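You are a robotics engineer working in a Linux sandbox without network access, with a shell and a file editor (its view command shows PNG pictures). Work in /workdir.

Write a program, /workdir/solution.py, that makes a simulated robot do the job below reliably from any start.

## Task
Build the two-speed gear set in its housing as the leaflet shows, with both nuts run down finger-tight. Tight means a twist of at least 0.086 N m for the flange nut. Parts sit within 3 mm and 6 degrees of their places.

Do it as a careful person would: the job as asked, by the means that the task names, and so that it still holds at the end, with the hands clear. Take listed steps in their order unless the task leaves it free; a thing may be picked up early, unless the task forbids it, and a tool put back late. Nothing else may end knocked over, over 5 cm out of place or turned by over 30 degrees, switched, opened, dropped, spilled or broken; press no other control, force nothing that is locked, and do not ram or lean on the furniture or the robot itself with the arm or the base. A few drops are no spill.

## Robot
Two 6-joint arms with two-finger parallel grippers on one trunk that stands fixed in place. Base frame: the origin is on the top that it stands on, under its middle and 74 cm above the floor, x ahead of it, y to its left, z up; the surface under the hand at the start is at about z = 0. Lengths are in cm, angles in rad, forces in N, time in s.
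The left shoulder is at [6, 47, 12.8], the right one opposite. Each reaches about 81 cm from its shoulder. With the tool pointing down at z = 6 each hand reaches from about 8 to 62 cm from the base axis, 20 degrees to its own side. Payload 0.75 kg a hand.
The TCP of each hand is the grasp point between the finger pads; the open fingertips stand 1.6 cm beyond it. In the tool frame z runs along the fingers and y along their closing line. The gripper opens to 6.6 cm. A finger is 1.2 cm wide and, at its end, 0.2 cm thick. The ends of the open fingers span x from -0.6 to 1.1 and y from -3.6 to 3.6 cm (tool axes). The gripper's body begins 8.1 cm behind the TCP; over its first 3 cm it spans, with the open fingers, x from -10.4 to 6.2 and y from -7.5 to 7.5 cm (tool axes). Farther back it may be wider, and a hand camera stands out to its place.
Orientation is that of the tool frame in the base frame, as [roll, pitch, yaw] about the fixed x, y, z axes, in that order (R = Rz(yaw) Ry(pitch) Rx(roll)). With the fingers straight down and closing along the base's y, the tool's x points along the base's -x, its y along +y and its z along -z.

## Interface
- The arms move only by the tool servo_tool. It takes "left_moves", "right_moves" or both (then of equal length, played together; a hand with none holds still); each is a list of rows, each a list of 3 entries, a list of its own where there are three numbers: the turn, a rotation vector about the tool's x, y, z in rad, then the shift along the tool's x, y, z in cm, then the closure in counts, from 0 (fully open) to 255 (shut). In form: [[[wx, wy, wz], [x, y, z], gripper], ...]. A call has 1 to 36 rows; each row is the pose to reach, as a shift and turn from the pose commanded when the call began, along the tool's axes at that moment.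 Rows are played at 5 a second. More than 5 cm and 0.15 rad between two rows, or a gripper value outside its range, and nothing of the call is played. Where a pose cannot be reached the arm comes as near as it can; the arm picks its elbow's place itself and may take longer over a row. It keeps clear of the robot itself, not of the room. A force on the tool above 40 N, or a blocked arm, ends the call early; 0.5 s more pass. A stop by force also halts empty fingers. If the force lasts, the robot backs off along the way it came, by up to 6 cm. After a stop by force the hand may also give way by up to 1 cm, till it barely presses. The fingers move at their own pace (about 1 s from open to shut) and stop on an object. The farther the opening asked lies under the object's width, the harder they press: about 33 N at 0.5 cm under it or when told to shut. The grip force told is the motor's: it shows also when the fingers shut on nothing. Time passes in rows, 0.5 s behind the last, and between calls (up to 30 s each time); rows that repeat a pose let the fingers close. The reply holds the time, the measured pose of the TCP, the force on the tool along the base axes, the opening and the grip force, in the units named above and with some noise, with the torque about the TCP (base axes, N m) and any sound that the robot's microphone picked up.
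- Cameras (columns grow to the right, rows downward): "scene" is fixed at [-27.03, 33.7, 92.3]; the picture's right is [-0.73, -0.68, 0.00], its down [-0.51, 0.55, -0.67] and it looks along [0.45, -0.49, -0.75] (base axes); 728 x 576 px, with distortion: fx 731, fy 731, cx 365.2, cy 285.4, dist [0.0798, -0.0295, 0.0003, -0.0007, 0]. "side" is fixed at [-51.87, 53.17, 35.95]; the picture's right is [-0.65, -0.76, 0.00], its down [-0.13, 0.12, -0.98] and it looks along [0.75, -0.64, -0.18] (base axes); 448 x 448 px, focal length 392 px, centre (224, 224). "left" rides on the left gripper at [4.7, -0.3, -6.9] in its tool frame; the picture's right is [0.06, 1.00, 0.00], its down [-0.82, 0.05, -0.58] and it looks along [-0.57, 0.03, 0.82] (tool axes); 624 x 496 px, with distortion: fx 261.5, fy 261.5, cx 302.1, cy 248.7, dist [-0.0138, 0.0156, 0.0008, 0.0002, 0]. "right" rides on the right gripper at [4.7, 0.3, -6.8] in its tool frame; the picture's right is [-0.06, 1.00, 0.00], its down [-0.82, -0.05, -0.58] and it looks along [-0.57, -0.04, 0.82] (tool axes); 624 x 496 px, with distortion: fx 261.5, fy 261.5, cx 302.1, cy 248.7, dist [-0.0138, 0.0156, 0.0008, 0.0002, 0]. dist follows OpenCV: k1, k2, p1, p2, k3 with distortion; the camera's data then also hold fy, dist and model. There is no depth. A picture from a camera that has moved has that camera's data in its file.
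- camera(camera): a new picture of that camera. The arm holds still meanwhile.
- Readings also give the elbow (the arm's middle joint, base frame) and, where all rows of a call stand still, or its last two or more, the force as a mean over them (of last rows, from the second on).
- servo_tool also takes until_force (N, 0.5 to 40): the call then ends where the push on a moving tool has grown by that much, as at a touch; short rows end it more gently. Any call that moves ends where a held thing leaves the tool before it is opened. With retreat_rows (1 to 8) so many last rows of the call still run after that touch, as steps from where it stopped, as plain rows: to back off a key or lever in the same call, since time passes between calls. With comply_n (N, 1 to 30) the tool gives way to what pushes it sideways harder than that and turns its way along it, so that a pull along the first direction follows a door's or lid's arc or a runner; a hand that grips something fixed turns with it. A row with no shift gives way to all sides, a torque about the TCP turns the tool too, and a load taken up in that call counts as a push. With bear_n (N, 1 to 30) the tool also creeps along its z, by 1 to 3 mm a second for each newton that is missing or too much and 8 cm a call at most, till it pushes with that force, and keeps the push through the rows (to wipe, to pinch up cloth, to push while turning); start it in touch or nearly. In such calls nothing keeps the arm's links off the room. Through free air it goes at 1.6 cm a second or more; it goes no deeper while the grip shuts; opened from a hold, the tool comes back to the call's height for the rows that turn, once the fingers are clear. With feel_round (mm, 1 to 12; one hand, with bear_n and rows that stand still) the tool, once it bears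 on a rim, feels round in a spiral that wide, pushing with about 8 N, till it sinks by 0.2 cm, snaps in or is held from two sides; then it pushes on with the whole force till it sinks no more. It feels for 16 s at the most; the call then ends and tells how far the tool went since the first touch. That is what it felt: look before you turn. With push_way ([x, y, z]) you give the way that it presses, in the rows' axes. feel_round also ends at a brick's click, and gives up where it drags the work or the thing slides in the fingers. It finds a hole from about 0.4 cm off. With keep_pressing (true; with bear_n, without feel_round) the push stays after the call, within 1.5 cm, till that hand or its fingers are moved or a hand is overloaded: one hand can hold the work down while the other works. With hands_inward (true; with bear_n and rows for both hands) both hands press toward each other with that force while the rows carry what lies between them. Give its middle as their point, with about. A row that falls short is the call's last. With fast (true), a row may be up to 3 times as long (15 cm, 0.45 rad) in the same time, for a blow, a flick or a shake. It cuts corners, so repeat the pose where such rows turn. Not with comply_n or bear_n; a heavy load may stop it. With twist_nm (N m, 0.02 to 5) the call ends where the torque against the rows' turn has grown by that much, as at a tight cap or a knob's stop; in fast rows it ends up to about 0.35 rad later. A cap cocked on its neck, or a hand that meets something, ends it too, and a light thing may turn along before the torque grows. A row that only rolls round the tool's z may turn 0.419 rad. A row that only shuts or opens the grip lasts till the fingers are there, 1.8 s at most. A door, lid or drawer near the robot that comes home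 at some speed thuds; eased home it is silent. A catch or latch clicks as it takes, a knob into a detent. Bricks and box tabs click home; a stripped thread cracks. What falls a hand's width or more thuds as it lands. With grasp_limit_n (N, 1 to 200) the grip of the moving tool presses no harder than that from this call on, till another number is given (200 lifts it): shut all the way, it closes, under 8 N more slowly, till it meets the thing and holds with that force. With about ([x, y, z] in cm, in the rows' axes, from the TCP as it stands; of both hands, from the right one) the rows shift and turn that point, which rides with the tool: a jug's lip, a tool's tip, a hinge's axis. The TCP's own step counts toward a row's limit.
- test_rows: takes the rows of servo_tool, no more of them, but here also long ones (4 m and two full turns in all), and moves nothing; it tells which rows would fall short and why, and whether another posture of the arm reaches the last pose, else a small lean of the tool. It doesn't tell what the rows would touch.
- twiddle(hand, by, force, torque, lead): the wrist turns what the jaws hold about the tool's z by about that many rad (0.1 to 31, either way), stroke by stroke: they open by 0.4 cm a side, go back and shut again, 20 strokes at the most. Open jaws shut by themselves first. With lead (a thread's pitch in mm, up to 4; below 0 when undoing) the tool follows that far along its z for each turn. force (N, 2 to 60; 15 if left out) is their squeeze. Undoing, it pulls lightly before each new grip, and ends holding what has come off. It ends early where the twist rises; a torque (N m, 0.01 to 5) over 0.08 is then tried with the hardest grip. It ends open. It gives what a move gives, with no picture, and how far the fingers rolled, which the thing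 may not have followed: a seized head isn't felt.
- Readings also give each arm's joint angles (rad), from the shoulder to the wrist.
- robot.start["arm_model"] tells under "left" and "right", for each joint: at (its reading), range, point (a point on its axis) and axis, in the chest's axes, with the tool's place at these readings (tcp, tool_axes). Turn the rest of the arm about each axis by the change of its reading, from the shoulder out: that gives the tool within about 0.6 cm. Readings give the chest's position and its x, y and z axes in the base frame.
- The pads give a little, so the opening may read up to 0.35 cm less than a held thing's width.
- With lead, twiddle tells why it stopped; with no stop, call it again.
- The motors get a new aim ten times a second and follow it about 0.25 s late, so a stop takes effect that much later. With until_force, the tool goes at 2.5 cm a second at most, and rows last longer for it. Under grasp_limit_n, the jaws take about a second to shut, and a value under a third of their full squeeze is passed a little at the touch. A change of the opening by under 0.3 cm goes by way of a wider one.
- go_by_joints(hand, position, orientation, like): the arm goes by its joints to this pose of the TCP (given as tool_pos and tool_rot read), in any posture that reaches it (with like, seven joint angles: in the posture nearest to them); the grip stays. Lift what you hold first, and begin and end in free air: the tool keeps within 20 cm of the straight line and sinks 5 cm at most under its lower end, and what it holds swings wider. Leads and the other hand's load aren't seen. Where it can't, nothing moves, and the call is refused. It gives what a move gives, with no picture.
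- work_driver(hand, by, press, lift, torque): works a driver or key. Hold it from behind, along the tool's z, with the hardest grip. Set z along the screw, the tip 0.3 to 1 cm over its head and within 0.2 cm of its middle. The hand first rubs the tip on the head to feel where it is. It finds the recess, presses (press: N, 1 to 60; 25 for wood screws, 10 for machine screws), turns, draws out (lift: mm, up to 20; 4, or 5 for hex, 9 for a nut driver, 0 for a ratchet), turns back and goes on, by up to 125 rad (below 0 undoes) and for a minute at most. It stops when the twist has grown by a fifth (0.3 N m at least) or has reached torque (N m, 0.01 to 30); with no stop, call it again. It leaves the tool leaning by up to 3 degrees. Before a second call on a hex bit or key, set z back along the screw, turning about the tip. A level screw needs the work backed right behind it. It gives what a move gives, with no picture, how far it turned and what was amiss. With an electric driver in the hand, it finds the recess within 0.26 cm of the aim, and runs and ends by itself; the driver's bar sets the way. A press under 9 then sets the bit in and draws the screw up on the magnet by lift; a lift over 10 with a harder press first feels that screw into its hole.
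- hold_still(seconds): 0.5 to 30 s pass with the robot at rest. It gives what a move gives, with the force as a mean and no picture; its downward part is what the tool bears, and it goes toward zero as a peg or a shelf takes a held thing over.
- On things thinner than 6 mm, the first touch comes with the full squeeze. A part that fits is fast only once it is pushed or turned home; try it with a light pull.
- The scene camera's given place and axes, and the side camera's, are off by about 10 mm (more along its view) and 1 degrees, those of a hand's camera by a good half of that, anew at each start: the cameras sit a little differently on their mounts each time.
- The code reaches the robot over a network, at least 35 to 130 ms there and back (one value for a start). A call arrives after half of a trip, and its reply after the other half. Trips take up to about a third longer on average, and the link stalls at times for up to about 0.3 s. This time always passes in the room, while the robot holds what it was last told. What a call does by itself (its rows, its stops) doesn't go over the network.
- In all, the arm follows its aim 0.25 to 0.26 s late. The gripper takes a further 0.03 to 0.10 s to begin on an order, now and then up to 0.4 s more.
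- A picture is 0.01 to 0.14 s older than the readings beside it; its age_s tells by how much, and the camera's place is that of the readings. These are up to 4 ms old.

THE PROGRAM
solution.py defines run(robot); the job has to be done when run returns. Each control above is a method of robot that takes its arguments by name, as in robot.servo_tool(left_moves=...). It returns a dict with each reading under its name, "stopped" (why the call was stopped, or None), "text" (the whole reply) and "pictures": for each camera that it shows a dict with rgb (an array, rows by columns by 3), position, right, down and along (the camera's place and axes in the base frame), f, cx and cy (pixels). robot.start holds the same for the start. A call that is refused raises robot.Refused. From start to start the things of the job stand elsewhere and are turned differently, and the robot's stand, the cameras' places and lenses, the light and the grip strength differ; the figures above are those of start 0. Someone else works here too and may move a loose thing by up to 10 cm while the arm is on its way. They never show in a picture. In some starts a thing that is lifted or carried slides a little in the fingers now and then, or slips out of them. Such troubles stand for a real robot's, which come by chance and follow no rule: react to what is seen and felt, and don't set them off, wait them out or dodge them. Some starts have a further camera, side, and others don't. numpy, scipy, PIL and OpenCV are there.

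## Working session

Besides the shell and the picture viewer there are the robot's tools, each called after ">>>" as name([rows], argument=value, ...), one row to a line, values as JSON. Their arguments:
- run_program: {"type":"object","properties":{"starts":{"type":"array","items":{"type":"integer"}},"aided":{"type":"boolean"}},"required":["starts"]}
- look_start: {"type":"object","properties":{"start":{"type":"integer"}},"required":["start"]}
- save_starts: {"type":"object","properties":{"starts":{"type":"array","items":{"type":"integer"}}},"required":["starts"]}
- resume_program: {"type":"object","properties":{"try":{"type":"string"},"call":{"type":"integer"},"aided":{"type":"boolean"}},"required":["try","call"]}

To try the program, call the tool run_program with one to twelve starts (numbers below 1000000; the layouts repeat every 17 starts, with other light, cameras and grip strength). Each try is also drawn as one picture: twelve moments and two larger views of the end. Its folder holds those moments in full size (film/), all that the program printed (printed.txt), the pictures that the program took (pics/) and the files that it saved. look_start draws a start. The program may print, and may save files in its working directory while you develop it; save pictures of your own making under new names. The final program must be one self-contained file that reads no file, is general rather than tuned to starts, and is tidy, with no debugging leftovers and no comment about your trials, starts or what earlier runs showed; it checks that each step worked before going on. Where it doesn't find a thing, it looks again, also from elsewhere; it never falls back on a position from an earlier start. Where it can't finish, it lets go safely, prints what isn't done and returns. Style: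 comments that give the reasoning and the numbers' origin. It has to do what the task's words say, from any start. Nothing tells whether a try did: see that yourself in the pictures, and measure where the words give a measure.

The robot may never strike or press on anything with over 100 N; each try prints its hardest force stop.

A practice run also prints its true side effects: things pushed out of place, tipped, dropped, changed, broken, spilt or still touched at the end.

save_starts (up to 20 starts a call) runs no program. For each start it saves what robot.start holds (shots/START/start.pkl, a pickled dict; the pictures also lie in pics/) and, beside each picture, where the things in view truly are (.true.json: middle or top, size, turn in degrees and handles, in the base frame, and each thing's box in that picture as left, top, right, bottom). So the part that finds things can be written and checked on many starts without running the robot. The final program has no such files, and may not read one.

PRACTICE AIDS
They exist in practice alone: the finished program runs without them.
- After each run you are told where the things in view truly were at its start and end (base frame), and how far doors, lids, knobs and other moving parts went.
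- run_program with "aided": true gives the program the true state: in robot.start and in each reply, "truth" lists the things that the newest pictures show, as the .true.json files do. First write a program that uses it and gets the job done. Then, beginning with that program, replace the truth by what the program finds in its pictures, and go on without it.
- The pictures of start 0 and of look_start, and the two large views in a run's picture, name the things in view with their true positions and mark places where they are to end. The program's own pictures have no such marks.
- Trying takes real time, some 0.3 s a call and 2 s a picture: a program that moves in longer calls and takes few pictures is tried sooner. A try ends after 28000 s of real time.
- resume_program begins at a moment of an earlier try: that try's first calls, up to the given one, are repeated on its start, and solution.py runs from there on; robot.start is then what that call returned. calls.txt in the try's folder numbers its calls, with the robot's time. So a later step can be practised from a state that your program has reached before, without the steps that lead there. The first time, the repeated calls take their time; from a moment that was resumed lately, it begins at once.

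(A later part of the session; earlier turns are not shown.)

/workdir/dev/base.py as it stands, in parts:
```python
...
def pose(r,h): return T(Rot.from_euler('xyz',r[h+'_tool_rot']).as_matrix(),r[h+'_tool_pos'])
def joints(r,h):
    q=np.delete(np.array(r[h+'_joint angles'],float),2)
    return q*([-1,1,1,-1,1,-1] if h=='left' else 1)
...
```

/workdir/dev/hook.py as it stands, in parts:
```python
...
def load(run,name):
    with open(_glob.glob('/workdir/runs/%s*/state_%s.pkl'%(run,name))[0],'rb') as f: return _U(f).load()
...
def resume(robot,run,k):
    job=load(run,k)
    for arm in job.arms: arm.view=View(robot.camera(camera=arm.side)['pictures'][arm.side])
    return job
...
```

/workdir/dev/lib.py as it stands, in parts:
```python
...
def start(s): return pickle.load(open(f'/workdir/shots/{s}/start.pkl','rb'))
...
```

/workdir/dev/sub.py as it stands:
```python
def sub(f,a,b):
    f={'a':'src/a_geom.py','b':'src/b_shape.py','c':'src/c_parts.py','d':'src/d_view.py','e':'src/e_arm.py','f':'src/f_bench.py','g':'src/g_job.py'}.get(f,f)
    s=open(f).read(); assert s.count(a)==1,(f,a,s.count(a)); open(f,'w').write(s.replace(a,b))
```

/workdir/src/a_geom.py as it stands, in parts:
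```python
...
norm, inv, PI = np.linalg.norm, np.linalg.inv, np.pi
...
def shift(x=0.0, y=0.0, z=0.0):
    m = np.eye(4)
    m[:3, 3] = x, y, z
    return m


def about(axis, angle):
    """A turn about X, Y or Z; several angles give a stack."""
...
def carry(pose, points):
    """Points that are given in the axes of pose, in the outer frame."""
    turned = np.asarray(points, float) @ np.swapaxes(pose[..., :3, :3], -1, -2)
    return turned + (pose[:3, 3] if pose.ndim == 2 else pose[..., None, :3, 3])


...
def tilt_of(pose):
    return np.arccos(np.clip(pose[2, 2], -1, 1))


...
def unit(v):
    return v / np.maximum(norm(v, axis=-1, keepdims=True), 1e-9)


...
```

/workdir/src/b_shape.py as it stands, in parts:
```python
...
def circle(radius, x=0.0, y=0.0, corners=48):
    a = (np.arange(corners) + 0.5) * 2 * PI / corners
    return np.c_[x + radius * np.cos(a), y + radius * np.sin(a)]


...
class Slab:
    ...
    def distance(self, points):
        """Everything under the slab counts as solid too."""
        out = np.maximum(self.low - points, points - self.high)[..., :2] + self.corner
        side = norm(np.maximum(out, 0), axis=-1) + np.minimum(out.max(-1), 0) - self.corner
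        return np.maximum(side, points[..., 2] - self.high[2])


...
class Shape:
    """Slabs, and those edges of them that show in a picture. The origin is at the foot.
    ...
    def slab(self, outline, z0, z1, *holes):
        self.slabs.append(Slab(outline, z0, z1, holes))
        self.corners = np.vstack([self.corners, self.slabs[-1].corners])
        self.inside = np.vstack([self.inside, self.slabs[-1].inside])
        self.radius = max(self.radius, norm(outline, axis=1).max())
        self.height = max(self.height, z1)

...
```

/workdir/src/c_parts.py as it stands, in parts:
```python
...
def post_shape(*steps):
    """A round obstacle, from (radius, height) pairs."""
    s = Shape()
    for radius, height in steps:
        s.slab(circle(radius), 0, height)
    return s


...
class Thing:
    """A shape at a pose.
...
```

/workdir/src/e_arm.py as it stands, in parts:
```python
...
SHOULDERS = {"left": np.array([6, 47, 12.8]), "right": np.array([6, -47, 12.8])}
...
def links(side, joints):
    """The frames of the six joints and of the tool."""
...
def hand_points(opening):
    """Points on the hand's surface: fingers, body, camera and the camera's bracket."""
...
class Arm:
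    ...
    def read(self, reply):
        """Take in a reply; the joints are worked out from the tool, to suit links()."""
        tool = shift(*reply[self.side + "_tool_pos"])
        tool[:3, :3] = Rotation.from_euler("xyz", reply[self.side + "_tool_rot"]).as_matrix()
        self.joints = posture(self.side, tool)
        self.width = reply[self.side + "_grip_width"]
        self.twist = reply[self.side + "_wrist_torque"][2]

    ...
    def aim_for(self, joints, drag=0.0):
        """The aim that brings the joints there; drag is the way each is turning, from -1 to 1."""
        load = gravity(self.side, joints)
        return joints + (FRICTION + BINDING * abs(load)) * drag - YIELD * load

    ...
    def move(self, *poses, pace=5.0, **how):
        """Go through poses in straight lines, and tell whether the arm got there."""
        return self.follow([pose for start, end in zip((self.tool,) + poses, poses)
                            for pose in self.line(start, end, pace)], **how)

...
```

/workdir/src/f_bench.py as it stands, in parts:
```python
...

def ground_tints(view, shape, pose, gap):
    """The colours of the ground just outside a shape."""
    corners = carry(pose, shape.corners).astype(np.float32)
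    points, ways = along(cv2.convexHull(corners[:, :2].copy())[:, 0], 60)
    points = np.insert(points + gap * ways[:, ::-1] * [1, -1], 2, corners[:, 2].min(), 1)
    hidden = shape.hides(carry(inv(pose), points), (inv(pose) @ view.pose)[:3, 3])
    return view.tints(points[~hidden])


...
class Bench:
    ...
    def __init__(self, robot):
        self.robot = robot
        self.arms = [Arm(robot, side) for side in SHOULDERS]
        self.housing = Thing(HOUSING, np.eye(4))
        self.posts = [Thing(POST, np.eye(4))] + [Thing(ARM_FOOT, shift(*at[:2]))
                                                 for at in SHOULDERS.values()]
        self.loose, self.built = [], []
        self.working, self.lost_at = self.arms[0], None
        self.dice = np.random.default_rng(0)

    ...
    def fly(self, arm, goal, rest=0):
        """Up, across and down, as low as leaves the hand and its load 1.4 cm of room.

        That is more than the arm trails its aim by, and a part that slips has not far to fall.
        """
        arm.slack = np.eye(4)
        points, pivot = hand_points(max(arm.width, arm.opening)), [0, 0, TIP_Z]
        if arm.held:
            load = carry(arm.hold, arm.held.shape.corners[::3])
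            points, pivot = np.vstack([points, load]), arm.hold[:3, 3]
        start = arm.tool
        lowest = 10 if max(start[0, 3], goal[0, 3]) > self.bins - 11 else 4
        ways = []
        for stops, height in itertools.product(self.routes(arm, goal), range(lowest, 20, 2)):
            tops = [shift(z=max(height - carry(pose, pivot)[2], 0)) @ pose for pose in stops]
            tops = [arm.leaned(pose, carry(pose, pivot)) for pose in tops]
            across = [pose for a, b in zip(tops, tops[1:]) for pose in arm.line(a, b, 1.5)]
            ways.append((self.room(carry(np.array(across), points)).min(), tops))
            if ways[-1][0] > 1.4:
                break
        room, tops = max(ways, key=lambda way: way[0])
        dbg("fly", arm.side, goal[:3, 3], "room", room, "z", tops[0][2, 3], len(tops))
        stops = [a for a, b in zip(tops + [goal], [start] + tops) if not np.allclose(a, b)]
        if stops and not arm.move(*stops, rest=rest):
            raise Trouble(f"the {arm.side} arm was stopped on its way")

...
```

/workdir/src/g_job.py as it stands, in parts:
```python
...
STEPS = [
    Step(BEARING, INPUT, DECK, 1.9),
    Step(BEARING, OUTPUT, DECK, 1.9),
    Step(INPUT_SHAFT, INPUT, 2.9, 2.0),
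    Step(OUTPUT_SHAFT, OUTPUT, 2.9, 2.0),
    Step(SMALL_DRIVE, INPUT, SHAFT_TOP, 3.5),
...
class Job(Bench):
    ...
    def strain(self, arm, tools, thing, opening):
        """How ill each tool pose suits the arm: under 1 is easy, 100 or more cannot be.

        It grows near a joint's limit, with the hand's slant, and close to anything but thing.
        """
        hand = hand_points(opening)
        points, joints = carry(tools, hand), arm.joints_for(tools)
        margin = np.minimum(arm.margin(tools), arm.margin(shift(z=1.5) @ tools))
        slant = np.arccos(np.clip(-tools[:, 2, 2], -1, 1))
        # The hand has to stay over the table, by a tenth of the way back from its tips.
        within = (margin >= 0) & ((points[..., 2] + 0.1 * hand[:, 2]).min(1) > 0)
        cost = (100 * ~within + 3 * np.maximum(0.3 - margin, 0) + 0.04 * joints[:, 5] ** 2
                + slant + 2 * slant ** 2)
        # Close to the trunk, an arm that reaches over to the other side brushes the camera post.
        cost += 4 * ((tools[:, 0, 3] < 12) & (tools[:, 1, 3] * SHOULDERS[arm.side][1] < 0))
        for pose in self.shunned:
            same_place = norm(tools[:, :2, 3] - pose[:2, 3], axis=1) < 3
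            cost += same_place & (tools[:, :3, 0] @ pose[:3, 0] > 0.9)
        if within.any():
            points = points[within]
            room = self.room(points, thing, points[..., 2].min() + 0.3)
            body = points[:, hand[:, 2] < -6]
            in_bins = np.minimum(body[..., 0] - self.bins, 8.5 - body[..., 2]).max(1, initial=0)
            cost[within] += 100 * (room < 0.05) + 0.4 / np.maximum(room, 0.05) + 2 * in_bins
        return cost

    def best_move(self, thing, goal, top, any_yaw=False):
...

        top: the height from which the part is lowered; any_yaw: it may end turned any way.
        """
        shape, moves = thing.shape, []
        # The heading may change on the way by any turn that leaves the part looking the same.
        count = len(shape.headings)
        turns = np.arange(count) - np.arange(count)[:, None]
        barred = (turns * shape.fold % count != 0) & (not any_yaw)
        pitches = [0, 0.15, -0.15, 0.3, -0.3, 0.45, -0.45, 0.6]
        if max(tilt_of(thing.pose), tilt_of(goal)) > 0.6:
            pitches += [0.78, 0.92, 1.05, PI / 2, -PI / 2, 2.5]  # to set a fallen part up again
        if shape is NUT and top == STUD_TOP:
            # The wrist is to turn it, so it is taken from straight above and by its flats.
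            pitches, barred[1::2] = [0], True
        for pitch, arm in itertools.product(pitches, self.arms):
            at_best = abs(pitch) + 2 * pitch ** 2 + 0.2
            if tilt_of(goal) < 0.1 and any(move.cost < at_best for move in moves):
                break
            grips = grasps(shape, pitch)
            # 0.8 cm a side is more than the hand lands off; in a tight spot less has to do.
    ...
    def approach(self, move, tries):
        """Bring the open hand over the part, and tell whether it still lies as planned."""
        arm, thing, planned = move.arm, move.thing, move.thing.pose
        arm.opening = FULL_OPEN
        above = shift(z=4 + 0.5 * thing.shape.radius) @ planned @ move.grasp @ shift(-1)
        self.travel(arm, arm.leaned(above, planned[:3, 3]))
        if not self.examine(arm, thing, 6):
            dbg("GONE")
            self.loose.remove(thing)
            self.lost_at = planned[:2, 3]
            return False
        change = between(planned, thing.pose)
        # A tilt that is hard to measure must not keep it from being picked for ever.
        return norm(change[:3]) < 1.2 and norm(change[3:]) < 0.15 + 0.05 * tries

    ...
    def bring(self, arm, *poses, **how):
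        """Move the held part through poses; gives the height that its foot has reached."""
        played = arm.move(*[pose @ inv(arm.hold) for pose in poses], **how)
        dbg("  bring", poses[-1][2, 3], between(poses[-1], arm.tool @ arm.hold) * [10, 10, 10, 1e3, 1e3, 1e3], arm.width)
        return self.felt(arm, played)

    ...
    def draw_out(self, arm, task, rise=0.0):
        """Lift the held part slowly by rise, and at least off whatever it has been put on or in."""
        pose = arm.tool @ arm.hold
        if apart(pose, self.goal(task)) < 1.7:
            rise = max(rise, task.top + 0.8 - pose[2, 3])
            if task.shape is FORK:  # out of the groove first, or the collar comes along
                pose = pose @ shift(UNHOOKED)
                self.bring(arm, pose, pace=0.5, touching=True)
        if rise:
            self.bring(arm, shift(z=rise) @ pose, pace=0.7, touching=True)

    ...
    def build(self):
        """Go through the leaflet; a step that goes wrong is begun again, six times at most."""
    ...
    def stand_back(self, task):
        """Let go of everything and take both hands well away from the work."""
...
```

```bash
cd /workdir && cat > /tmp/fit3.py <<'EOF'
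import sys,pickle,re,collections
exec(''.join(open(f'src/{n}.py').read() for n in ('a_geom','b_shape','c_parts','d_view','e_arm')))
np.set_printoptions(precision=2,suppress=True,linewidth=190)
D=pickle.load(open('/tmp/D.pkl','rb'))
P=np.array([p for _,_,p in D]); H=hand_points(6.6); pts=carry(P,H)
def dist(v):
    r0,h0,x1,lx,r1=v
    a=norm(pts[...,:2],axis=-1)-r0; b=pts[...,2]-h0
    foot=np.where((a>0)&(b>0),np.hypot(a,b),np.maximum(a,b))
    d=unit(np.array([lx,0,1.])); q=pts-[x1,0,0]
    post=norm(q-(q@d)[...,None]*d,axis=-1)-r1
    return foot,post
def res(v): return np.minimum(*dist(v)).min(1)
for v0 in ([5.2,6,0,-.3,5],[5.2,8,0,-.3,6],[5.2,6,2,-.3,4]):
  r=least_squares(res,v0,loss='soft_l1',f_scale=0.3)
  e=res(r.x); print(r.x,r.cost,np.percentile(e,[0,2,10,25,50,75,90,98,100]))
for v in ([5.2,6,0.4,-.3,4],[5.2,6,0.4,-.3,5],[5.2,6,0.4,-.3,6]):
  e=res(v); print(v,np.percentile(e,[0,2,10,25,50,75,90,98,100]))
v=[5.2,6,0.4,-.3,4];e=res(v)
f,p=dist(v); k=np.minimum(f,p).argmin(1); isf=f.min(1)<p.min(1)
for name,s in (('finger',H[k,2]>-6),('body',(H[k,2]<-6)&(abs(H[k,0])<2.6)),('cam',(H[k,2]<-6)&(H[k,0]>2.9)),('bracket',H[k,0]<-3.9)):
  for n2,s2 in (('foot',isf),('post',~isf)):
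    if (s&s2).any(): print(name,n2,(s&s2).sum(),np.percentile(e[s&s2],[0,10,50,90,100]))
# where is the post axis in the tool frame, for the big residuals
d=unit(np.array([-.3,0,1.])); axis=np.array([.4,0,0])+np.arange(0,60,.5)[:,None]*d
for i in np.argsort(-e)[:25]:
    a=carry(inv(P[i]),axis); j=norm(a-H[k[i]],axis=1).argmin(); print(round(e[i],1),H[k[i]],a[j],axis[j],P[i][:3,3])
EOF
python /tmp/fit3.py
```

```text
[ 5.08  5.76  9.14 -0.34  0.52] 66.64279411403838 [-1.63 -0.66 -0.41 -0.25 -0.01  0.21  0.71  2.32  4.97]
[    1.81    16.67 -3589.73   -31.73   113.8 ] 146.49744727760034 [-1.63 -1.37 -0.95 -0.36 -0.02  0.43  1.68  3.06  5.48]
[ 5.16  5.61  5.18 -0.41  1.16] 50.970908491923666 [-1.71 -0.82 -0.56 -0.27  0.01  0.24  0.53  1.15  1.78]
[5.2, 6, 0.4, -0.3, 4] [-3.83 -3.24 -1.95 -1.25 -0.57 -0.07  0.18  0.98  1.48]
[5.2, 6, 0.4, -0.3, 5] [-4.83 -4.24 -2.95 -2.21 -1.45 -0.51 -0.06  0.23  1.25]
[5.2, 6, 0.4, -0.3, 6] [-5.83 -5.24 -3.95 -3.21 -2.45 -1.46 -0.7  -0.11  1.08]
finger foot 291 [-1.07 -0.61 -0.09  0.21  1.4 ]
finger post 69 [-2.93 -1.47 -0.11  1.01  1.11]
body post 222 [-3.62 -2.11 -0.9  -0.11  1.48]
cam foot 20 [-1.75 -1.38 -0.73  0.48  1.25]
cam post 100 [-3.62 -1.89 -0.93  0.08  0.82]
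bracket foot 4 [-0.35 -0.35  0.15  0.73  0.76]
bracket post 215 [-3.83 -2.72 -1.2  -0.29  1.11]
1.5 [  2.5  -7.5 -11.3] [  7.7   -7.89 -13.  ] [-4.05  0.   14.85] [11.84  1.95  9.  ]
1.4 [-0.16  3.3   1.7 ] [1.78 8.09 4.48] [-1.32  0.    5.75] [ 7.   -2.97  9.  ]
1.3 [  6.5  -1.5 -10.3] [ 12.18  -5.14 -12.45] [-1.18  0.    5.27] [14.15  9.24  2.2 ]
1.1 [ 0.83 -3.3   1.7 ] [ 1.66 -8.97  2.82] [-1.32  0.    5.75] [ 7.34 -2.32  9.  ]
1.1 [0.83 3.3  1.7 ] [-3.27  6.71  4.81] [-1.18  0.    5.27] [6.74 1.5  9.  ]
1.1 [0.83 3.3  1.7 ] [-0.24  8.14  4.53] [-1.18  0.    5.27] [7.12 2.03 9.  ]
1.1 [-11.     1.75 -13.2 ] [-16.05   0.95 -13.43] [-2.9   0.   11.02] [ 12.13 -11.63   2.2 ]
1.1 [ 0.83 -3.3   1.7 ] [-1.88 -6.83  5.35] [-1.18  0.    5.27] [ 6.13 -3.38  9.  ]
1.1 [0.83 3.48 1.7 ] [3.78 6.55 4.52] [-1.47  0.    6.23] [ 6.89 -0.36  9.  ]
1.1 [ 0.83 -3.3   1.7 ] [-2.16 -7.05  5.  ] [-1.18  0.    5.27] [ 6.35 -2.94  9.  ]
1.1 [ 0.83 -3.48  1.7 ] [ 2.62 -7.76  3.85] [-1.61  0.    6.7 ] [5.51 5.09 9.  ]
1.1 [-1.17  4.71 -1.1 ] [-2.87  9.    0.98] [-2.33  0.    9.1 ] [5.46 5.43 9.  ]
1.1 [-11.    3.5  -9.2] [-14.4    2.67  -5.56] [-5.78  0.   20.59] [4.   3.92 9.  ]
1.0 [-0.16  3.48  1.7 ] [-2.46  6.63  4.9 ] [-1.47  0.    6.23] [ 6.58 -1.27  9.  ]
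1.0 [-0.16 -3.48  1.7 ] [-1.49 -7.47  4.46] [-1.47  0.    6.23] [ 6.48 -2.64  9.  ]
1.0 [-0.66  4.1   0.3 ] [-1.51  8.48  2.6 ] [-1.9   0.    7.66] [ 6.99 -0.39  9.  ]
1.0 [-0.16  3.48  1.7 ] [-3.14  3.47  5.74] [-1.47  0.    6.23] [5.38 0.51 9.  ]
1.0 [ 2.03 -4.95 -1.8 ] [ 3.14 -9.39  0.21] [-2.62  0.   10.06] [6.48 3.77 9.  ]
1.0 [-0.16 -3.48  1.7 ] [-2.19 -6.83  4.82] [-1.47  0.    6.23] [ 5.36 -4.5   9.  ]
0.9 [ 3.6  -5.96 -5.3 ] [ 7.96 -7.16 -3.27] [-3.62  0.   13.41] [6.42 2.24 9.  ]
0.9 [-0.16 -3.3   1.7 ] [-3.03 -1.99  5.48] [-1.47  0.    6.23] [ 2.83 -4.12  9.  ]
0.9 [-0.41  3.79  1.  ] [-1.77  7.78  3.54] [-1.76  0.    7.18] [3.84 6.44 9.  ]
0.8 [ 6.5  0.  -6.3] [11.31 -0.09 -5.94] [-1.32  0.    5.75] [10.49  3.32  2.2 ]
0.8 [ 0.83 -3.48  1.7 ] [ 3.42 -6.65  4.21] [-1.61  0.    6.7 ] [3.41 6.57 9.  ]
0.8 [-11.     1.75  -9.2 ] [-16.17   4.2   -9.62] [-1.18  0.    5.27] [15.56 -9.05  2.2 ]
```

```bash
cd /workdir && cat src/c_parts.py | sed -n '1,40p;120,284p'; sed -n 1,142p src/b_shape.py
```

```text
# ---------------------------------------------------------------------------
# The parts. All sizes are measured in close pictures of the hand cameras.
# ---------------------------------------------------------------------------

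# Axes of the gear set in the housing, whose x runs from the input to the output shaft.
INPUT, OUTPUT, RAIL_AT = (-2.06, 0.0), (2.06, 0.0), (5.48, -3.4)
STUDS = (-7.8, 0.0), (7.8, 0.0)
# Heights over the table: of the housing, and of a shaft and the plate once they are fitted.
DECK, BOSS_TOP, PILLAR_TOP, STUD_TOP = 2.4, 5.55, 8.53, 10.48
SHAFT_TOP, PLATE_TOP = 10.2, 9.52


def housing_shape():
    """A bolted base, a block with two bearing pockets, two pillars with studs, the rail's boss."""
    s = Shape(face=0.92)
    base, block = box(-12.5, 12.5, -6.6, 6.6), box(-9.6, 9.6, -4.98, 3.6, 1.19)
    s.slab(base * 0.995, 0, 0.92)
    s.rim(base, 0.92, 160, FAR)
    s.rim(base, 0.15, 160, NEAR)
    s.slab(block, 0.92, DECK)
    s.rim(block, DECK, 140)
    for at in itertools.product((-11.4, 11.4), (-5.5, 5.5)):
        s.slab(hexagon(1.1, *at), 0.92, 1.42)
        s.rim(hexagon(1.1, *at), 1.42, 12)
    for at in (INPUT, OUTPUT):
        s.rim(circle(1.68, *at), DECK - 0.06, 36)
    for at in STUDS:
        pillar, stud = circle(1.05, *at), circle(0.48, *at)
        s.slab(box(at[0] - 0.3, at[0] + 0.3, 0, 2.6), DECK, 4.4)
        s.slab(circle(1.35, *at), DECK, 4.8)
        s.slab(pillar, DECK, PILLAR_TOP)
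        s.rim(pillar, PILLAR_TOP, 24)
        s.wall(pillar, 6.1, PILLAR_TOP, 6)
        s.slab(stud, PILLAR_TOP, STUD_TOP)
        s.rim(stud, PILLAR_TOP, 16, NEAR)
        s.wall(stud, PILLAR_TOP, STUD_TOP, 8)
        s.rim(circle(0.41, *at), STUD_TOP, 16, FAR)
    boss = circle(0.97, *RAIL_AT)
    s.slab(boss, DECK, BOSS_TOP)
    s.rim(boss, BOSS_TOP, 24)
    s.rim(circle(0.5)[::-1], 1.0, 30)
    s.rim(circle(1.03), 0.05, 30, NEAR)
    s.wall(hexagon(1.72), 0.2, 1, 4)
    s.rim(circle(1.03), 0, 48, UNDER)
    s.rim(circle(0.5)[::-1], 0, 30, UNDER)
    for corner in hexagon(1.72):
        s.line([*corner, 0.1], [*corner, 1.1], 6)
    return s


def shaft_shape(body, fold):
    s = Shape(face=8.2, fold=fold)
    journal, shoulder = circle(0.58), circle(0.98)
    for outline, z0, z1 in (journal, 0, 8.1), (shoulder, 1, 1.5), (body, 1.5, 6.3):
        s.slab(outline, z0, z1)
    s.rim(journal, 0.12, 16, NEAR)
    s.rim(shoulder, 1.02, 24, NEAR)
    s.rim(shoulder, 1.5, 40)
    s.rim(body, 1.5, 24, NEAR)
    s.wall(body, 1.5, 6.3, 16)
    s.wall(journal, 6.4, 8.1, 8)
    s.rim(journal, 8.06, 24)
    s.rim(circle(0.44), 8.2, 16)
    for corner in body[:fold]:
        s.line([*corner, 1.5], [*corner, 6.3], 16)
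    return s


def rail_shape():
    s = Shape(face=6.8, fold=0)
    s.slab(circle(0.39), 0, 6.72)
    s.wall(circle(0.39), 0.1, 6.7, 26)
    s.rim(circle(0.39), 0.1, 16, NEAR)
    s.rim(circle(0.39), 6.72, 24, FAR)
    s.rim(circle(0.34), 6.75, 20, NEAR)
    return s


def fork_shape():
    """The origin is under the boss, and the prongs point along -x."""
    s = Shape(face=0.6)
    half = np.array([(-0.6, 0.68), (-3.1, 1.02), (-4.01, 1.85), (-5.58, 1.85), (-5.58, 1.5),
                     (-5.13, 1.28), (-4.31, 1.28), (-3.57, 0.55)])
    blade, boss = np.r_[half, half[::-1] * [1, -1]], circle(0.98)
    s.slab(blade, 0, 0.6)
    s.rim(blade, 0.6, 130, keep=lambda x, y: x < -0.9)
    s.rim(blade, 0.02, 130, NEAR, keep=lambda x, y: x < -0.9)
    s.slab(boss, 0, 2.4, circle(0.43))
    s.rim(boss, 2.38, 36)
    s.rim(boss, 0.02, 36, NEAR, keep=lambda x, y: x > -0.6)
    s.wall(boss, 0.5, 2.4, 8)
    s.rim(circle(0.43)[::-1], 2.33, 20)
    s.rim(blade, 0, 130, UNDER, keep=lambda x, y: x < -0.7)
    s.rim(boss, 0, 36, UNDER, keep=lambda x, y: x > -0.6)
    s.rim(circle(0.43)[::-1], 0, 20, UNDER)
    return s


def plate_shape():
    s = Shape(face=1.0)
    bar, tab = box(-9.17, 9.17, -2.27, 2.27, 1.2), box(4.28, 6.68, -4.6, -1.4, 0.8)
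    holes = [circle(0.53, *at) for at in STUDS] + [circle(0.47, *RAIL_AT)]
    pockets = [circle(1.66, *at) for at in (INPUT, OUTPUT)]
    bores = [circle(0.99, *at) for at in (INPUT, OUTPUT)]
    s.slab(bar, 0, 0.5, *holes, *bores)
    s.slab(bar, 0.5, 1, *holes, *pockets)
    s.slab(tab, 0, 1, *holes)
    for z, side in (1.0, FAR), (0.0, NEAR):
        s.rim(bar, z, 150, side, keep=lambda x, y: (y > 0) | (abs(x - 5.48) > 1.3))
        s.rim(tab, z, 40, side, keep=lambda x, y: y < -2.4)
    for hole in holes:
        s.rim(hole[::-1], 0.93, 20)
    for pocket, bore in zip(pockets, bores):
        s.rim(pocket[::-1], 0.95, 36)
        s.rim(bore[::-1], 0.5, 24)
        s.rim(bore[::-1], 0.0, 24, NEAR)
    return s


def leaflet_shapes():
    """The outline of an A3 board that leans back by 0.55 rad, and stairs that enclose it."""
    outline, stairs = Shape(), Shape()
    rise = np.array([np.sin(0.55), 0, np.cos(0.55)])
    corners = [up * rise + [0, y, 0.2] for up, y in ((0, -21), (0, 21), (29.7, 21), (29.7, -21))]
    for a, b in zip(corners, np.roll(corners, 1, 0)):
        outline.line(a, b, 40)
    marks = np.outer([0, 2, 4, 7, 10, 14, 18, 23, 30], rise)
    for low, high in zip(marks, marks[1:]):
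        stairs.slab(box(low[0], high[0] + 2, -21.5, 21.5), 0, high[2])
    return outline, stairs


def post_shape(*steps):
    """A round obstacle, from (radius, height) pairs."""
    s = Shape()
    for radius, height in steps:
        s.slab(circle(radius), 0, height)
    return s


def resting(shape, pose):
    """The shape turned as in that pose, over the origin and just touching the table."""
    return shift(*-pose[:2, 3], -carry(pose, shape.corners)[:, 2].min()) @ pose


def kind(shape, name, colour, patch, width=0.0, grip_height=0.0, grips=24, first_grip=0.0,
         rests=((Y, 0), (Y, PI / 2))):
    """Add what tells a part from the others, and how it is held.

    patch: points of its face that have its colour. The fingertips take it at grip_height,
    where it is that wide, from one of so many evenly spread headings.
    rests: the ways it can lie on the table, as turns from upright.
    """
    shape.name, shape.colour, shape.patch = name, colour, np.insert(patch, 2, shape.face, 1)
    shape.width, shape.grip_height = width, grip_height
    shape.headings = first_grip + np.arange(grips) * 2 * PI / grips
    shape.rests = [resting(shape, about(axis, angle)) for axis, angle in rests]
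    return shape


# Number of teeth, and the radii at their roots and tips.
SMALL, LARGE = (12, 1.26, 1.88), (18, 2.08, 2.71)
HOUSING = housing_shape()
LEAFLET, LEAFLET_BULK = leaflet_shapes()
# The grip heights keep the fingertips off whatever lies under or beside the fitted part.
RACK = kind(rack_shape(), "shaft rack", "bright", box(-1.4, 1.4, -6.3, 6.3, 1.3))
BEARING = kind(bearing_shape(), "ball bearing", "red", circle(1.14), 3.2, 0.48)
INPUT_SHAFT = kind(shaft_shape(hexagon(1.28), 6), "input shaft", "dark", circle(0.2), 1.16, 6.5,
                   rests=[(Y, 1.63), (Y, 0)])
OUTPUT_SHAFT = kind(shaft_shape(circle(0.685), 0), "output shaft", "bright", circle(0.2), 1.16, 6.5,
                    rests=[(Y, 1.63), (Y, 0)])
SMALL_DRIVE = kind(gear_shape(*SMALL, hexagon(1.47)), "small drive gear", "dark",
                   circle(1.05), 3.76, 0.3, 12)
SMALL_DRIVEN = kind(gear_shape(*SMALL, circle(0.72)), "small driven gear", "bright",
                    circle(1.05), 3.76, 0.3, 12)
LARGE_DRIVE = kind(gear_shape(*LARGE, hexagon(1.47)), "large drive gear", "dark",
                   circle(1.6), 5.4, 0.4, 18)
LARGE_DRIVEN = kind(gear_shape(*LARGE, circle(0.72)), "large driven gear", "bright",
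                    circle(1.6), 5.4, 0.4, 18)
GEARS = SMALL_DRIVE, SMALL_DRIVEN, LARGE_DRIVE, LARGE_DRIVEN
SLEEVE = kind(sleeve_shape(), "spacer sleeve", "bronze", circle(0.97), 2.2, 0.9)
COLLAR = kind(collar_shape(), "shift collar", "bright", circle(1.15), 3.2, 1.2)
FORK = kind(fork_shape(), "shift fork", "bronze", box(-3.2, -1.5, -0.4, 0.4, 0.3), 1.98, 1.0,
            rests=[(Y, 0), (X, PI / 2), (X, -PI / 2), (Y, PI + 0.37)])
RAIL = kind(rail_shape(), "shift rail", "bright", circle(0.15), 0.78, 5.6,
            rests=[(Y, PI / 2), (Y, 0)])
PLATE = kind(plate_shape(), "bearing plate", "dark", box(-6, 6, -1.95, 1.95, 1.9), 4.6, 0.3, 2,
             rests=[(Y, 0)])
NUT = kind(nut_shape(), "flange nut", "bright", circle(0.7), 1.72, 0.38, 12, PI / 6,
           rests=[(Y, 0), (Y, 1.78), (Y, PI)])
RODS = INPUT_SHAFT, OUTPUT_SHAFT, RAIL
# The robot's own camera post and the feet of its arms, with some room to spare.
POST, ARM_FOOT = post_shape((5.5, 8), (4, 90)), post_shape((9.5, 17))


class Thing:
    """A shape at a pose.

    rack: the rack that it stands in; stray: it need not stand level on bare table.
    """

    def __init__(self, shape, pose, rack=None, stray=False):
        self.shape, self.pose, self.rack, self.stray = shape, pose, rack, stray


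# ---------------------------------------------------------------------------
# Shapes: every part is a stack of flat outlines drawn out along its z
# ---------------------------------------------------------------------------

def circle(radius, x=0.0, y=0.0, corners=48):
    a = (np.arange(corners) + 0.5) * 2 * PI / corners
    return np.c_[x + radius * np.cos(a), y + radius * np.sin(a)]


def hexagon(flats, x=0.0, y=0.0):
    """A flat faces along x."""
    return circle(flats / np.sqrt(3), x, y, 6)


def box(x0, x1, y0, y1, radius=0.01):
    """A rectangle with rounded corners."""
    a = np.linspace(0, PI / 2, 7)
    middles = [(x1 - radius, y1 - radius), (x0 + radius, y1 - radius),
               (x0 + radius, y0 + radius), (x1 - radius, y0 + radius)]
    return np.vstack([m + radius * np.c_[np.cos(a + k * PI / 2), np.sin(a + k * PI / 2)]
                      for k, m in enumerate(middles)])


def along(outline, count):
    """Evenly spread points of a closed outline, and its directions there."""
    sides = np.roll(outline, -1, 0) - outline
    ends = np.r_[0, np.cumsum(norm(sides, axis=1))]
    at = (np.arange(count) + 0.5) * ends[-1] / count
    i = np.searchsorted(ends, at) - 1
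    return outline[i] + unit(sides[i]) * (at - ends[i])[:, None], unit(sides[i])


class Slab:
    """An outline with holes, between two heights."""
    CELL = 0.025  # finer than a pixel of a hand camera at the fingertips

    def __init__(self, outline, z0, z1, holes=()):
        self.corners = np.vstack([np.insert(outline, 2, z, 1) for z in (z0, z1)])
        self.low, self.high = np.r_[outline.min(0), z0], np.r_[outline.max(0), z1]
        size = (self.high - self.low)[:2]
        self.filled = np.zeros((size[::-1] / self.CELL).astype(int) + 2, np.uint8)
        for line, value in [(outline, 1)] + [(hole, 0) for hole in holes]:
            cells = np.rint((line - self.low[:2]) / self.CELL).astype(np.int32)
            cv2.fillPoly(self.filled, [cells], value)
        # Some thirty points spread through its material.
        rows, columns = np.nonzero(cv2.erode(self.filled, np.ones((7, 7), np.uint8), borderValue=0))
        heights = np.random.default_rng(0).uniform(z0, z1, len(rows))
        inside = np.c_[self.low[:2] + self.CELL * np.c_[columns, rows], heights]
        self.inside = inside[::len(rows) // 30]
        # As an obstacle it is a box, its corners rounded to give the area of its hull.
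        hull = cv2.contourArea(cv2.convexHull(outline.astype(np.float32)))
        self.corner = min(np.sqrt(max(size.prod() - hull, 0) / (4 - PI)), size.min() / 2)

    def blocks(self, points, eye):
        """Which points it hides from eye."""
        ray = eye - points
        ray[ray == 0] = 1e-9
        a, b = (self.low - points) / ray, (self.high - points) / ray
        # The first millimetre of a ray is left out, or edges would hide themselves.
        enter = np.maximum(np.minimum(a, b).max(1), 0.1 / norm(ray, axis=1))
        leave = np.minimum(np.maximum(a, b).min(1), 1)
        hit = enter < leave
        if hit.any():
            t = np.linspace(enter[hit], leave[hit], 12)[..., None]
            cells = np.rint((points[hit] + t * ray[hit] - self.low) / self.CELL).astype(int)
            hit[hit] = self.filled[cells[..., 1], cells[..., 0]].any(0)
        return hit

    def distance(self, points):
        """Everything under the slab counts as solid too."""
        out = np.maximum(self.low - points, points - self.high)[..., :2] + self.corner
        side = norm(np.maximum(out, 0), axis=-1) + np.minimum(out.max(-1), 0) - self.corner
        return np.maximum(side, points[..., 2] - self.high[2])


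# Which half of a level edge shows well. Those of the underside show from below only.
NEAR, FAR, ROUND, UNDER = 1, -1, 0, 2


class Shape:
    """Slabs, and those edges of them that show in a picture. The origin is at the foot.

    face: the height at which most edges lie; fold: how often it repeats in a turn (0: round).
    """

    def __init__(self, face=0.0, fold=1):
        self.face, self.fold = face, fold
        self.slabs, self.walls = [], []
        self.points, self.ways, self.sides = np.zeros((0, 3)), np.zeros((0, 3)), np.zeros(0)
        self.corners = self.inside = np.zeros((0, 3))
        self.radius = self.height = 0.0

    def slab(self, outline, z0, z1, *holes):
        self.slabs.append(Slab(outline, z0, z1, holes))
        self.corners = np.vstack([self.corners, self.slabs[-1].corners])
        self.inside = np.vstack([self.inside, self.slabs[-1].inside])
        self.radius = max(self.radius, norm(outline, axis=1).max())
        self.height = max(self.height, z1)

    def edge(self, points, ways, side=ROUND):
        self.points = np.vstack([self.points, points])
        self.ways = np.vstack([self.ways, np.broadcast_to(ways, points.shape)])
        self.sides = np.r_[self.sides, np.full(len(points), side)]

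    def line(self, a, b, count):
        self.edge(np.linspace(a, b, count + 4)[2:-2], unit(np.subtract(b, a)))

    def rim(self, outline, z, count, side=ROUND, keep=None):
        """A level edge with the material on its left; side tells which half shows well."""
        points, ways = along(outline, count)
        kept = keep(*points.T) if keep else slice(None)
        self.edge(np.insert(points[kept], 2, z, 1), np.insert(ways[kept], 2, 0, 1), side)

    def wall(self, outline, z0, z1, count):
        """A convex upright wall: its two outermost lines depend on the viewer."""
        self.walls.append((outline, np.linspace(z0, z1, count + 2)[1:-1]))

    def edges(self, eye):
        """Points and directions of the edges that show from eye."""
        outs = np.cross(self.ways, UP)
        facing = np.where(self.sides == UNDER, eye[2] < self.points[:, 2],
                          ((eye - self.points) * outs).sum(1) * self.sides >= 0)
        points, ways, outs = [self.points[facing]], [self.ways[facing]], [outs[facing]]
        for outline, heights in self.walls:
            rays = (outline - eye[:2]) @ [1, 1j]
            bearing = np.angle(rays * rays.mean().conjugate())
            for i in (bearing.argmin(), bearing.argmax()) if np.ptp(bearing) < 2 else ():
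                repeat = np.ones((len(heights), 1))
                points.append(np.c_[repeat * outline[i], heights])
                ways.append(repeat * UP)
                outs.append(repeat * np.r_[unit(outline[i] - outline.mean(0)), 0])
        points, ways = np.vstack(points), np.vstack(ways)
        shown = ~self.hides(points + 0.05 * np.vstack(outs), eye)
        return points[shown], ways[shown]

    def hides(self, points, eye):
        hidden = np.zeros(len(points), bool)
        for slab in self.slabs:
            hidden |= slab.blocks(points, eye)
        return hidden
```

```bash
cd /workdir && cat >> /tmp/fit3.py <<'EOF'
print()
for r1 in (2,2.5,3,3.5,4):
  r=least_squares(lambda v:res([*v,r1]),[5.2,6,2,-.35],loss='soft_l1',f_scale=0.3)
  e=res([*r.x,r1]); print(r1,r.x,round(r.cost),np.percentile(e,[0,2,10,25,50,75,90,98,100]))
for v in ([5.6,6.2,3,-.36,3],[5.6,6.2,3.3,-.36,3],[5.6,6.2,2.5,-.33,3.5],[5.6,6.2,3,-.33,3],[5.5,8,0,0,4]):
  e=res(v); print(v,np.percentile(e,[0,2,10,25,50,75,90,98,100]))
EOF
python /tmp/fit3.py | tail -10
```

```text
2 [ 4.75  7.09  1.7  -0.29] 63 [-1.91 -1.29 -0.87 -0.38 -0.05  0.21  0.43  0.77  2.17]
2.5 [ 5.39  4.75  3.22 -0.42] 77 [-2.21 -1.74 -0.96 -0.42 -0.04  0.2   0.54  0.98  2.2 ]
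3 [ 5.16  5.58  2.44 -0.42] 96 [-2.89 -2.12 -1.05 -0.52 -0.07  0.23  0.61  1.1   2.22]
3.5 [ 5.16  5.58  1.95 -0.43] 113 [-3.38 -2.53 -1.2  -0.59 -0.08  0.24  0.7   1.2   2.37]
4 [ 5.16  5.59  1.62 -0.47] 131 [-3.82 -2.66 -1.42 -0.63 -0.09  0.26  0.83  1.38  2.59]
[5.6, 6.2, 3, -0.36, 3] [-2.74 -2.32 -1.73 -1.22 -0.74 -0.42 -0.21  0.21  0.98]
[5.6, 6.2, 3.3, -0.36, 3] [-2.71 -2.39 -1.85 -1.39 -0.88 -0.46 -0.28  0.07  0.82]
[5.6, 6.2, 2.5, -0.33, 3.5] [-3.22 -2.77 -2.19 -1.67 -1.07 -0.52 -0.3  -0.06  0.82]
[5.6, 6.2, 3, -0.33, 3] [-2.84 -2.35 -1.88 -1.45 -0.93 -0.46 -0.29  0.08  0.82]
[5.5, 8, 0, 0, 4] [-4.   -3.8  -3.57 -3.21 -2.22 -1.22 -0.72 -0.35  0.65]
```

```bash
cd /workdir && cp -r src src_039 && cat dev/sub.py && cat > /tmp/e.py <<'EOF'
exec(open('dev/sub.py').read())
sub('c','''def post_shape(*steps):
    """A round obstacle, from (radius, height) pairs."""
    s = Shape()
    for radius, height in steps:
        s.slab(circle(radius), 0, height)
    return s
''','''def post_shape(radius, height):
    s = Shape()
    s.slab(circle(radius), 0, height)
    return s
''')
sub('c','''# The robot's own camera post and the feet of its arms, with some room to spare.
POST, ARM_FOOT = post_shape((5.5, 8), (4, 90)), post_shape((9.5, 17))
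''','''# The robot's trunk, a post that leans back out of a round foot, as wide as test_rows has it;
# and the feet of its arms, with some room to spare.
TRUNK, TRUNK_FOOT, ARM_FOOT = post_shape(3.5, 90), post_shape(5.6, 6.2), post_shape(9.5, 17)
''')
sub('f','''        self.posts = [Thing(POST, np.eye(4))] + [Thing(ARM_FOOT, shift(*at[:2]))
                                                 for at in SHOULDERS.values()]
''','''        self.trunk = [Thing(TRUNK, shift(2.5) @ about(Y, -0.32)), Thing(TRUNK_FOOT, np.eye(4))]
        self.posts = self.trunk + [Thing(ARM_FOOT, shift(*at[:2])) for at in SHOULDERS.values()]
''')
sub('g','''        # Close to the trunk, an arm that reaches over to the other side brushes the camera post.
''','''        # Close to the trunk, an arm that reaches over to the other side may brush it.
''')
sub('g','''            body = points[:, hand[:, 2] < -6]
''','''            # The robot keeps off its trunk by its aims, and those are a centimetre or two off.
            aimed = carry(links(arm.side, arm.aim_for(joints[within]))[-1], hand)
            for post in self.trunk:
                gaps = post.shape.slabs[0].distance(carry(inv(post.pose), aimed))
                room = np.minimum(room, gaps.min(1))
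            body = points[:, hand[:, 2] < -6]
''')
sub('g','''        pitches = [0, 0.15, -0.15, 0.3, -0.3, 0.45, -0.45, 0.6]
        if max(tilt_of(thing.pose), tilt_of(goal)) > 0.6:
            pitches += [0.78, 0.92, 1.05, PI / 2, -PI / 2, 2.5]  # to set a fallen part up again
''','''        pitches = [0, 0.15, -0.15, 0.3, -0.3, 0.45, -0.45, 0.6, 0.78]
        if max(tilt_of(thing.pose), tilt_of(goal)) > 0.6:
            pitches += [0.92, 1.05, PI / 2, -PI / 2, 2.5]  # to set a fallen part up again
''')
sub('f','''def ground_tints(''','''def raised(pose, rise):
    """The pose so much higher. Beside the trunk it also draws away, or the robot may refuse it."""
    away = min(0.7 * rise, max(11 - norm(pose[:2, 3]), 0))
    return shift(*away * unit(pose[:2, 3]), rise) @ pose


def ground_tints(''')
sub('f','''tops = [shift(z=max(height - carry(pose, pivot)[2], 0)) @ pose for pose in stops]''','''tops = [raised(pose, max(height - carry(pose, pivot)[2], 0)) for pose in stops]''')
sub('g','''self.bring(arm, shift(z=rise) @ pose, pace=0.7, touching=True)''','''self.bring(arm, raised(pose, rise), pace=0.7, touching=True)''')
sub('g','''above = shift(z=4 + 0.5 * thing.shape.radius) @ planned @ move.grasp @ shift(-1)''','''above = raised(planned @ move.grasp @ shift(-1), 4 + 0.5 * thing.shape.radius)''')
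sub('g','''            cost += same_place & (tools[:, :3, 0] @ pose[:3, 0] > 0.9)''','''            cost += same_place & (tools[:, :3, 0] @ pose[:3, 0] > 0.9)''')
EOF
python /tmp/e.py; cat src/a_geom.py | sed -n 1,117p; grep -n "camera post" src/*.py
cat > x.py <<'EOF'
def dev_run(robot):
    T=robot.start['truth']
    run,k=('039_start130',14) if robot.start['time_s']>550 else ('039_start133',11)
    job=resume(robot,run,k)
    job.trunk = [Thing(TRUNK, shift(2.5) @ about(Y, -0.32)), Thing(TRUNK_FOOT, np.eye(4))]; job.posts=job.trunk+job.posts[1:]
    del STEPS[k+1:]
    job.build(); job.stand_back(STEPS[-1])
POST=TRUNK
EOF
python build.py x.py
```

```text
def sub(f,a,b):
    f={'a':'src/a_geom.py','b':'src/b_shape.py','c':'src/c_parts.py','d':'src/d_view.py','e':'src/e_arm.py','f':'src/f_bench.py','g':'src/g_job.py'}.get(f,f)
    s=open(f).read(); assert s.count(a)==1,(f,a,s.count(a)); open(f,'w').write(s.replace(a,b))
"""Builds the two-speed gear set in its housing, in the order of the leaflet.

The parts fit each other within half a millimetre, while the arms' readings are off by millimetres
and degrees and their force readings are mostly friction. So the hand cameras guide the work:

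- Each part is a wire model (Shape) whose edges are fitted to a picture (View).
- The housing is bolted down and serves as the reference. Looks at it in several postures give each
  arm's errors (Arm.trim), and each later picture near it tells where the hand truly is.
- A step (Job.do) finds the part, checks it between the open fingers, measures how it sits in the
  grip, lowers it in short moves, and looks whether it is on its seat before the next step begins.
- Whatever goes wrong raises Trouble. Then the hands are emptied, a lost part is searched for, and
  the step is begun again.
"""
import itertools
from collections import namedtuple

import cv2
import numpy as np
from scipy.optimize import least_squares
from scipy.spatial.transform import Rotation

# ---------------------------------------------------------------------------
# Poses: 4 x 4 matrices (or stacks of them), in cm and rad
# ---------------------------------------------------------------------------

norm, inv, PI = np.linalg.norm, np.linalg.inv, np.pi
X, Y, Z = range(3)
UP = np.array([0.0, 0.0, 1.0])


class Trouble(Exception):
    """A step did not work out; the message says what was seen."""


def shift(x=0.0, y=0.0, z=0.0):
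    m = np.eye(4)
    m[:3, 3] = x, y, z
    return m


def about(axis, angle):
    """A turn about X, Y or Z; several angles give a stack."""
    i, j = (axis + 1) % 3, (axis + 2) % 3
    m = np.zeros(np.shape(angle) + (4, 4)) + np.eye(4)
    m[..., i, i] = m[..., j, j] = np.cos(angle)
    m[..., j, i], m[..., i, j] = np.sin(angle), -np.sin(angle)
    return m


def turn(vector):
    """A rotation vector as a pose."""
    m = np.eye(4)
    m[:3, :3] = cv2.Rodrigues(np.array(vector, float))[0]
    return m


def step(six):
    """The move [shift, rotation vector] as a pose."""
    return shift(*six[:3]) @ turn(six[3:])


def between(a, b):
    """The move, in a's axes, that takes pose a to pose b."""
    m = inv(a) @ b
    turns = Rotation.from_matrix(m[..., :3, :3].reshape(-1, 3, 3)).as_rotvec()
    return np.concatenate([m[..., :3, 3], turns.reshape(m.shape[:-2] + (3,))], -1)


def restate(pose):
    """The matrix that rewrites a small move of the outer frame in the axes of pose."""
    back = pose[:3, :3].T
    return np.block([[back, back @ np.cross(np.eye(3), pose[:3, 3]).T], [np.zeros((3, 3)), back]])


def carry(pose, points):
    """Points that are given in the axes of pose, in the outer frame."""
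    turned = np.asarray(points, float) @ np.swapaxes(pose[..., :3, :3], -1, -2)
    return turned + (pose[:3, 3] if pose.ndim == 2 else pose[..., None, :3, 3])


def yaw_of(pose):
    return np.arctan2(pose[1, 0] - pose[0, 1], pose[0, 0] + pose[1, 1])


def tilt_of(pose):
    return np.arccos(np.clip(pose[2, 2], -1, 1))


def on_table(pose):
    """That pose set upright on the table."""
    return shift(*pose[:2, 3]) @ about(Z, yaw_of(pose))


def level(pose, height):
    """That pose moved straight up or down to a height."""
    return shift(z=height - pose[2, 3]) @ pose


def apart(a, b):
    """Distance between two poses as seen from above."""
    return norm(a[:2, 3] - b[:2, 3])


def wrap(angle, period=2 * PI):
    return (angle + period / 2) % period - period / 2


def unit(v):
    return v / np.maximum(norm(v, axis=-1, keepdims=True), 1e-9)


def doubt(side, height, tilt, yaw, pivot=0.0):
    """Covariance of a pose from standard deviations; it tilts about the height pivot."""
    to_foot = restate(shift(z=-pivot))
    return to_foot @ np.diag(np.square([side, side, height, tilt, tilt, yaw])) @ to_foot.T
```

>>> resume_program(try="039_start130", call=347, aided=true)

```text
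start 130: the program ran to its end; ended at 642 s after 35 calls; force stops 0; side effects: none; picture: runs/043_start130/film.png
truly, at the start (base frame, cm): ball bearing middle [29.5, 23.8, 0.5], turned -164.0 degrees; ball bearing middle [19.6, 22.0, 0.5], turned -163.0 degrees; ball bearing middle [12.7, 6.1, 0.5], turned -67.0 degrees; ball bearing middle [41.9, 0.0, 0.5], turned -100.0 degrees; input shaft middle [41.0, 27.5, 5.0], turned -25.0 degrees; output shaft middle [41.0, 22.5, 5.0], turned -12.0 degrees; small drive gear middle [49.0, 19.4, 0.7], turned -120.0 degrees; large driven gear middle [22.4, -20.2, 0.7], turned -177.0 degrees; large drive gear middle [32.8, -23.9, 0.7], turned -52.0 degrees; small driven gear middle [50.6, 4.8, 0.7], turned 58.0 degrees; spacer sleeve middle [20.7, 12.1, 1.0], turned -59.0 degrees; grooved shift collar middle [43.1, -7.6, 1.0], turned -113.0 degrees; shift fork middle [23.5, -33.7, 1.2], turned -23.0 degrees; shift rail middle [41.0, 17.5, 3.8], turned 92.0 degrees; bearing plate middle [43.2, -26.4, 0.5], turned -92.0 degrees; flange nut middle [19.9, 7.0, 0.5], turned -170.0 degrees
truly, at the end (base frame, cm): ball bearing middle [31.0, -2.1, 2.4], turned 150.0 degrees; ball bearing middle [31.0, 2.1, 2.4], turned -12.0 degrees; ball bearing middle [31.0, -2.1, 9.5], turned -7.0 degrees; ball bearing middle [31.0, 2.1, 9.5], turned -129.0 degrees; input shaft middle [31.0, 2.1, 6.1], turned -15.0 degrees; output shaft middle [31.0, -2.1, 6.1], turned -74.0 degrees; small drive gear middle [31.0, 2.1, 4.2], turned -136.0 degrees; large driven gear middle [30.9, -2.1, 4.2], turned -130.0 degrees; large drive gear middle [31.0, 2.1, 7.6], turned -15.0 degrees; small driven gear middle [31.0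, -2.0, 7.6], turned -8.0 degrees; spacer sleeve middle [31.0, 2.1, 5.9], turned -178.0 degrees; grooved shift collar middle [31.0, -2.0, 5.9], turned -67.0 degrees; shift fork middle [29.2, -3.8, 6.7], turned -134.0 degrees; shift rail middle [27.6, -5.5, 6.8], turned 101.0 degrees; bearing plate middle [29.8, 0.0, 9.0], turned -90.0 degrees; flange nut middle [19.9, 7.0, 0.5], turned -170.0 degrees
calls 35 sim 642.4 real 60 cpu 10
```

>>> resume_program(try="039_start133", call=305, aided=true)

```text
start 133: the program ran to its end; ended at 550 s after 23 calls; force stops 0; side effects: none; picture: runs/044_start133/film.png
truly, at the start (base frame, cm): ball bearing middle [41.9, 29.7, 0.5], turned 125.0 degrees; ball bearing middle [47.6, 23.5, 0.5], turned 155.0 degrees; ball bearing middle [6.8, 11.5, 0.5], turned -169.0 degrees; ball bearing middle [23.7, 22.5, 0.5], turned 164.0 degrees; input shaft middle [41.0, 17.5, 5.0], turned -25.0 degrees; output shaft middle [41.0, 12.5, 5.0], turned -12.0 degrees; small drive gear middle [19.6, 4.2, 0.7], turned -109.0 degrees; large driven gear middle [16.2, -29.0, 0.7], turned -53.0 degrees; large drive gear middle [21.1, -4.0, 0.7], turned 47.0 degrees; small driven gear middle [11.2, 20.6, 0.7], turned -121.0 degrees; spacer sleeve middle [44.3, -16.4, 1.0], turned 118.0 degrees; grooved shift collar middle [28.6, -41.3, 1.0], turned -12.0 degrees; shift fork middle [45.5, -25.8, 1.2], turned -27.0 degrees; shift rail middle [41.0, 7.5, 3.8], turned 92.0 degrees; bearing plate middle [57.0, -40.2, 0.5], turned 5.0 degrees; flange nut middle [34.6, 9.6, 0.5], turned -89.0 degrees
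truly, at the end (base frame, cm): ball bearing middle [31.0, -12.1, 2.4], turned 125.0 degrees; ball bearing middle [47.6, 23.5, 0.5], turned 155.0 degrees; ball bearing middle [6.8, 11.5, 0.5], turned -169.0 degrees; ball bearing middle [31.0, -7.9, 2.4], turned -63.0 degrees; input shaft middle [31.0, -7.9, 6.1], turned -30.0 degrees; output shaft middle [31.0, -12.0, 6.1], turned -42.0 degrees; small drive gear middle [31.0, -7.9, 4.2], turned -150.0 degrees; large driven gear middle [31.0, -12.0, 4.2], turned -40.0 degrees; large drive gear middle [31.0, -7.9, 7.6], turned -31.0 degrees; small driven gear middle [5.1, 3.9, 0.7], turned -120.0 degrees; grooved shift collar middle [31.0, -12.0, 5.9], turned 49.0 degrees; shift fork middle [29.2, -13.8, 6.7], turned -134.0 degrees; shift rail middle [27.6, -15.5, 6.8], turned 77.0 degrees; bearing plate middle [57.0, -40.2, 0.5], turned 5.0 degrees; flange nut middle [34.6, 9.6, 0.5], turned -89.0 degrees; flange nut middle [49.6, 3.4, 0.5], turned -5.0 degrees
run:2350 > dev_run:2371 > build:2253 > do:2242 > fetch:2205 Trouble('no hand can bring the small driven gear to its place')
calls 23 sim 550.3 real 220 cpu 190
```

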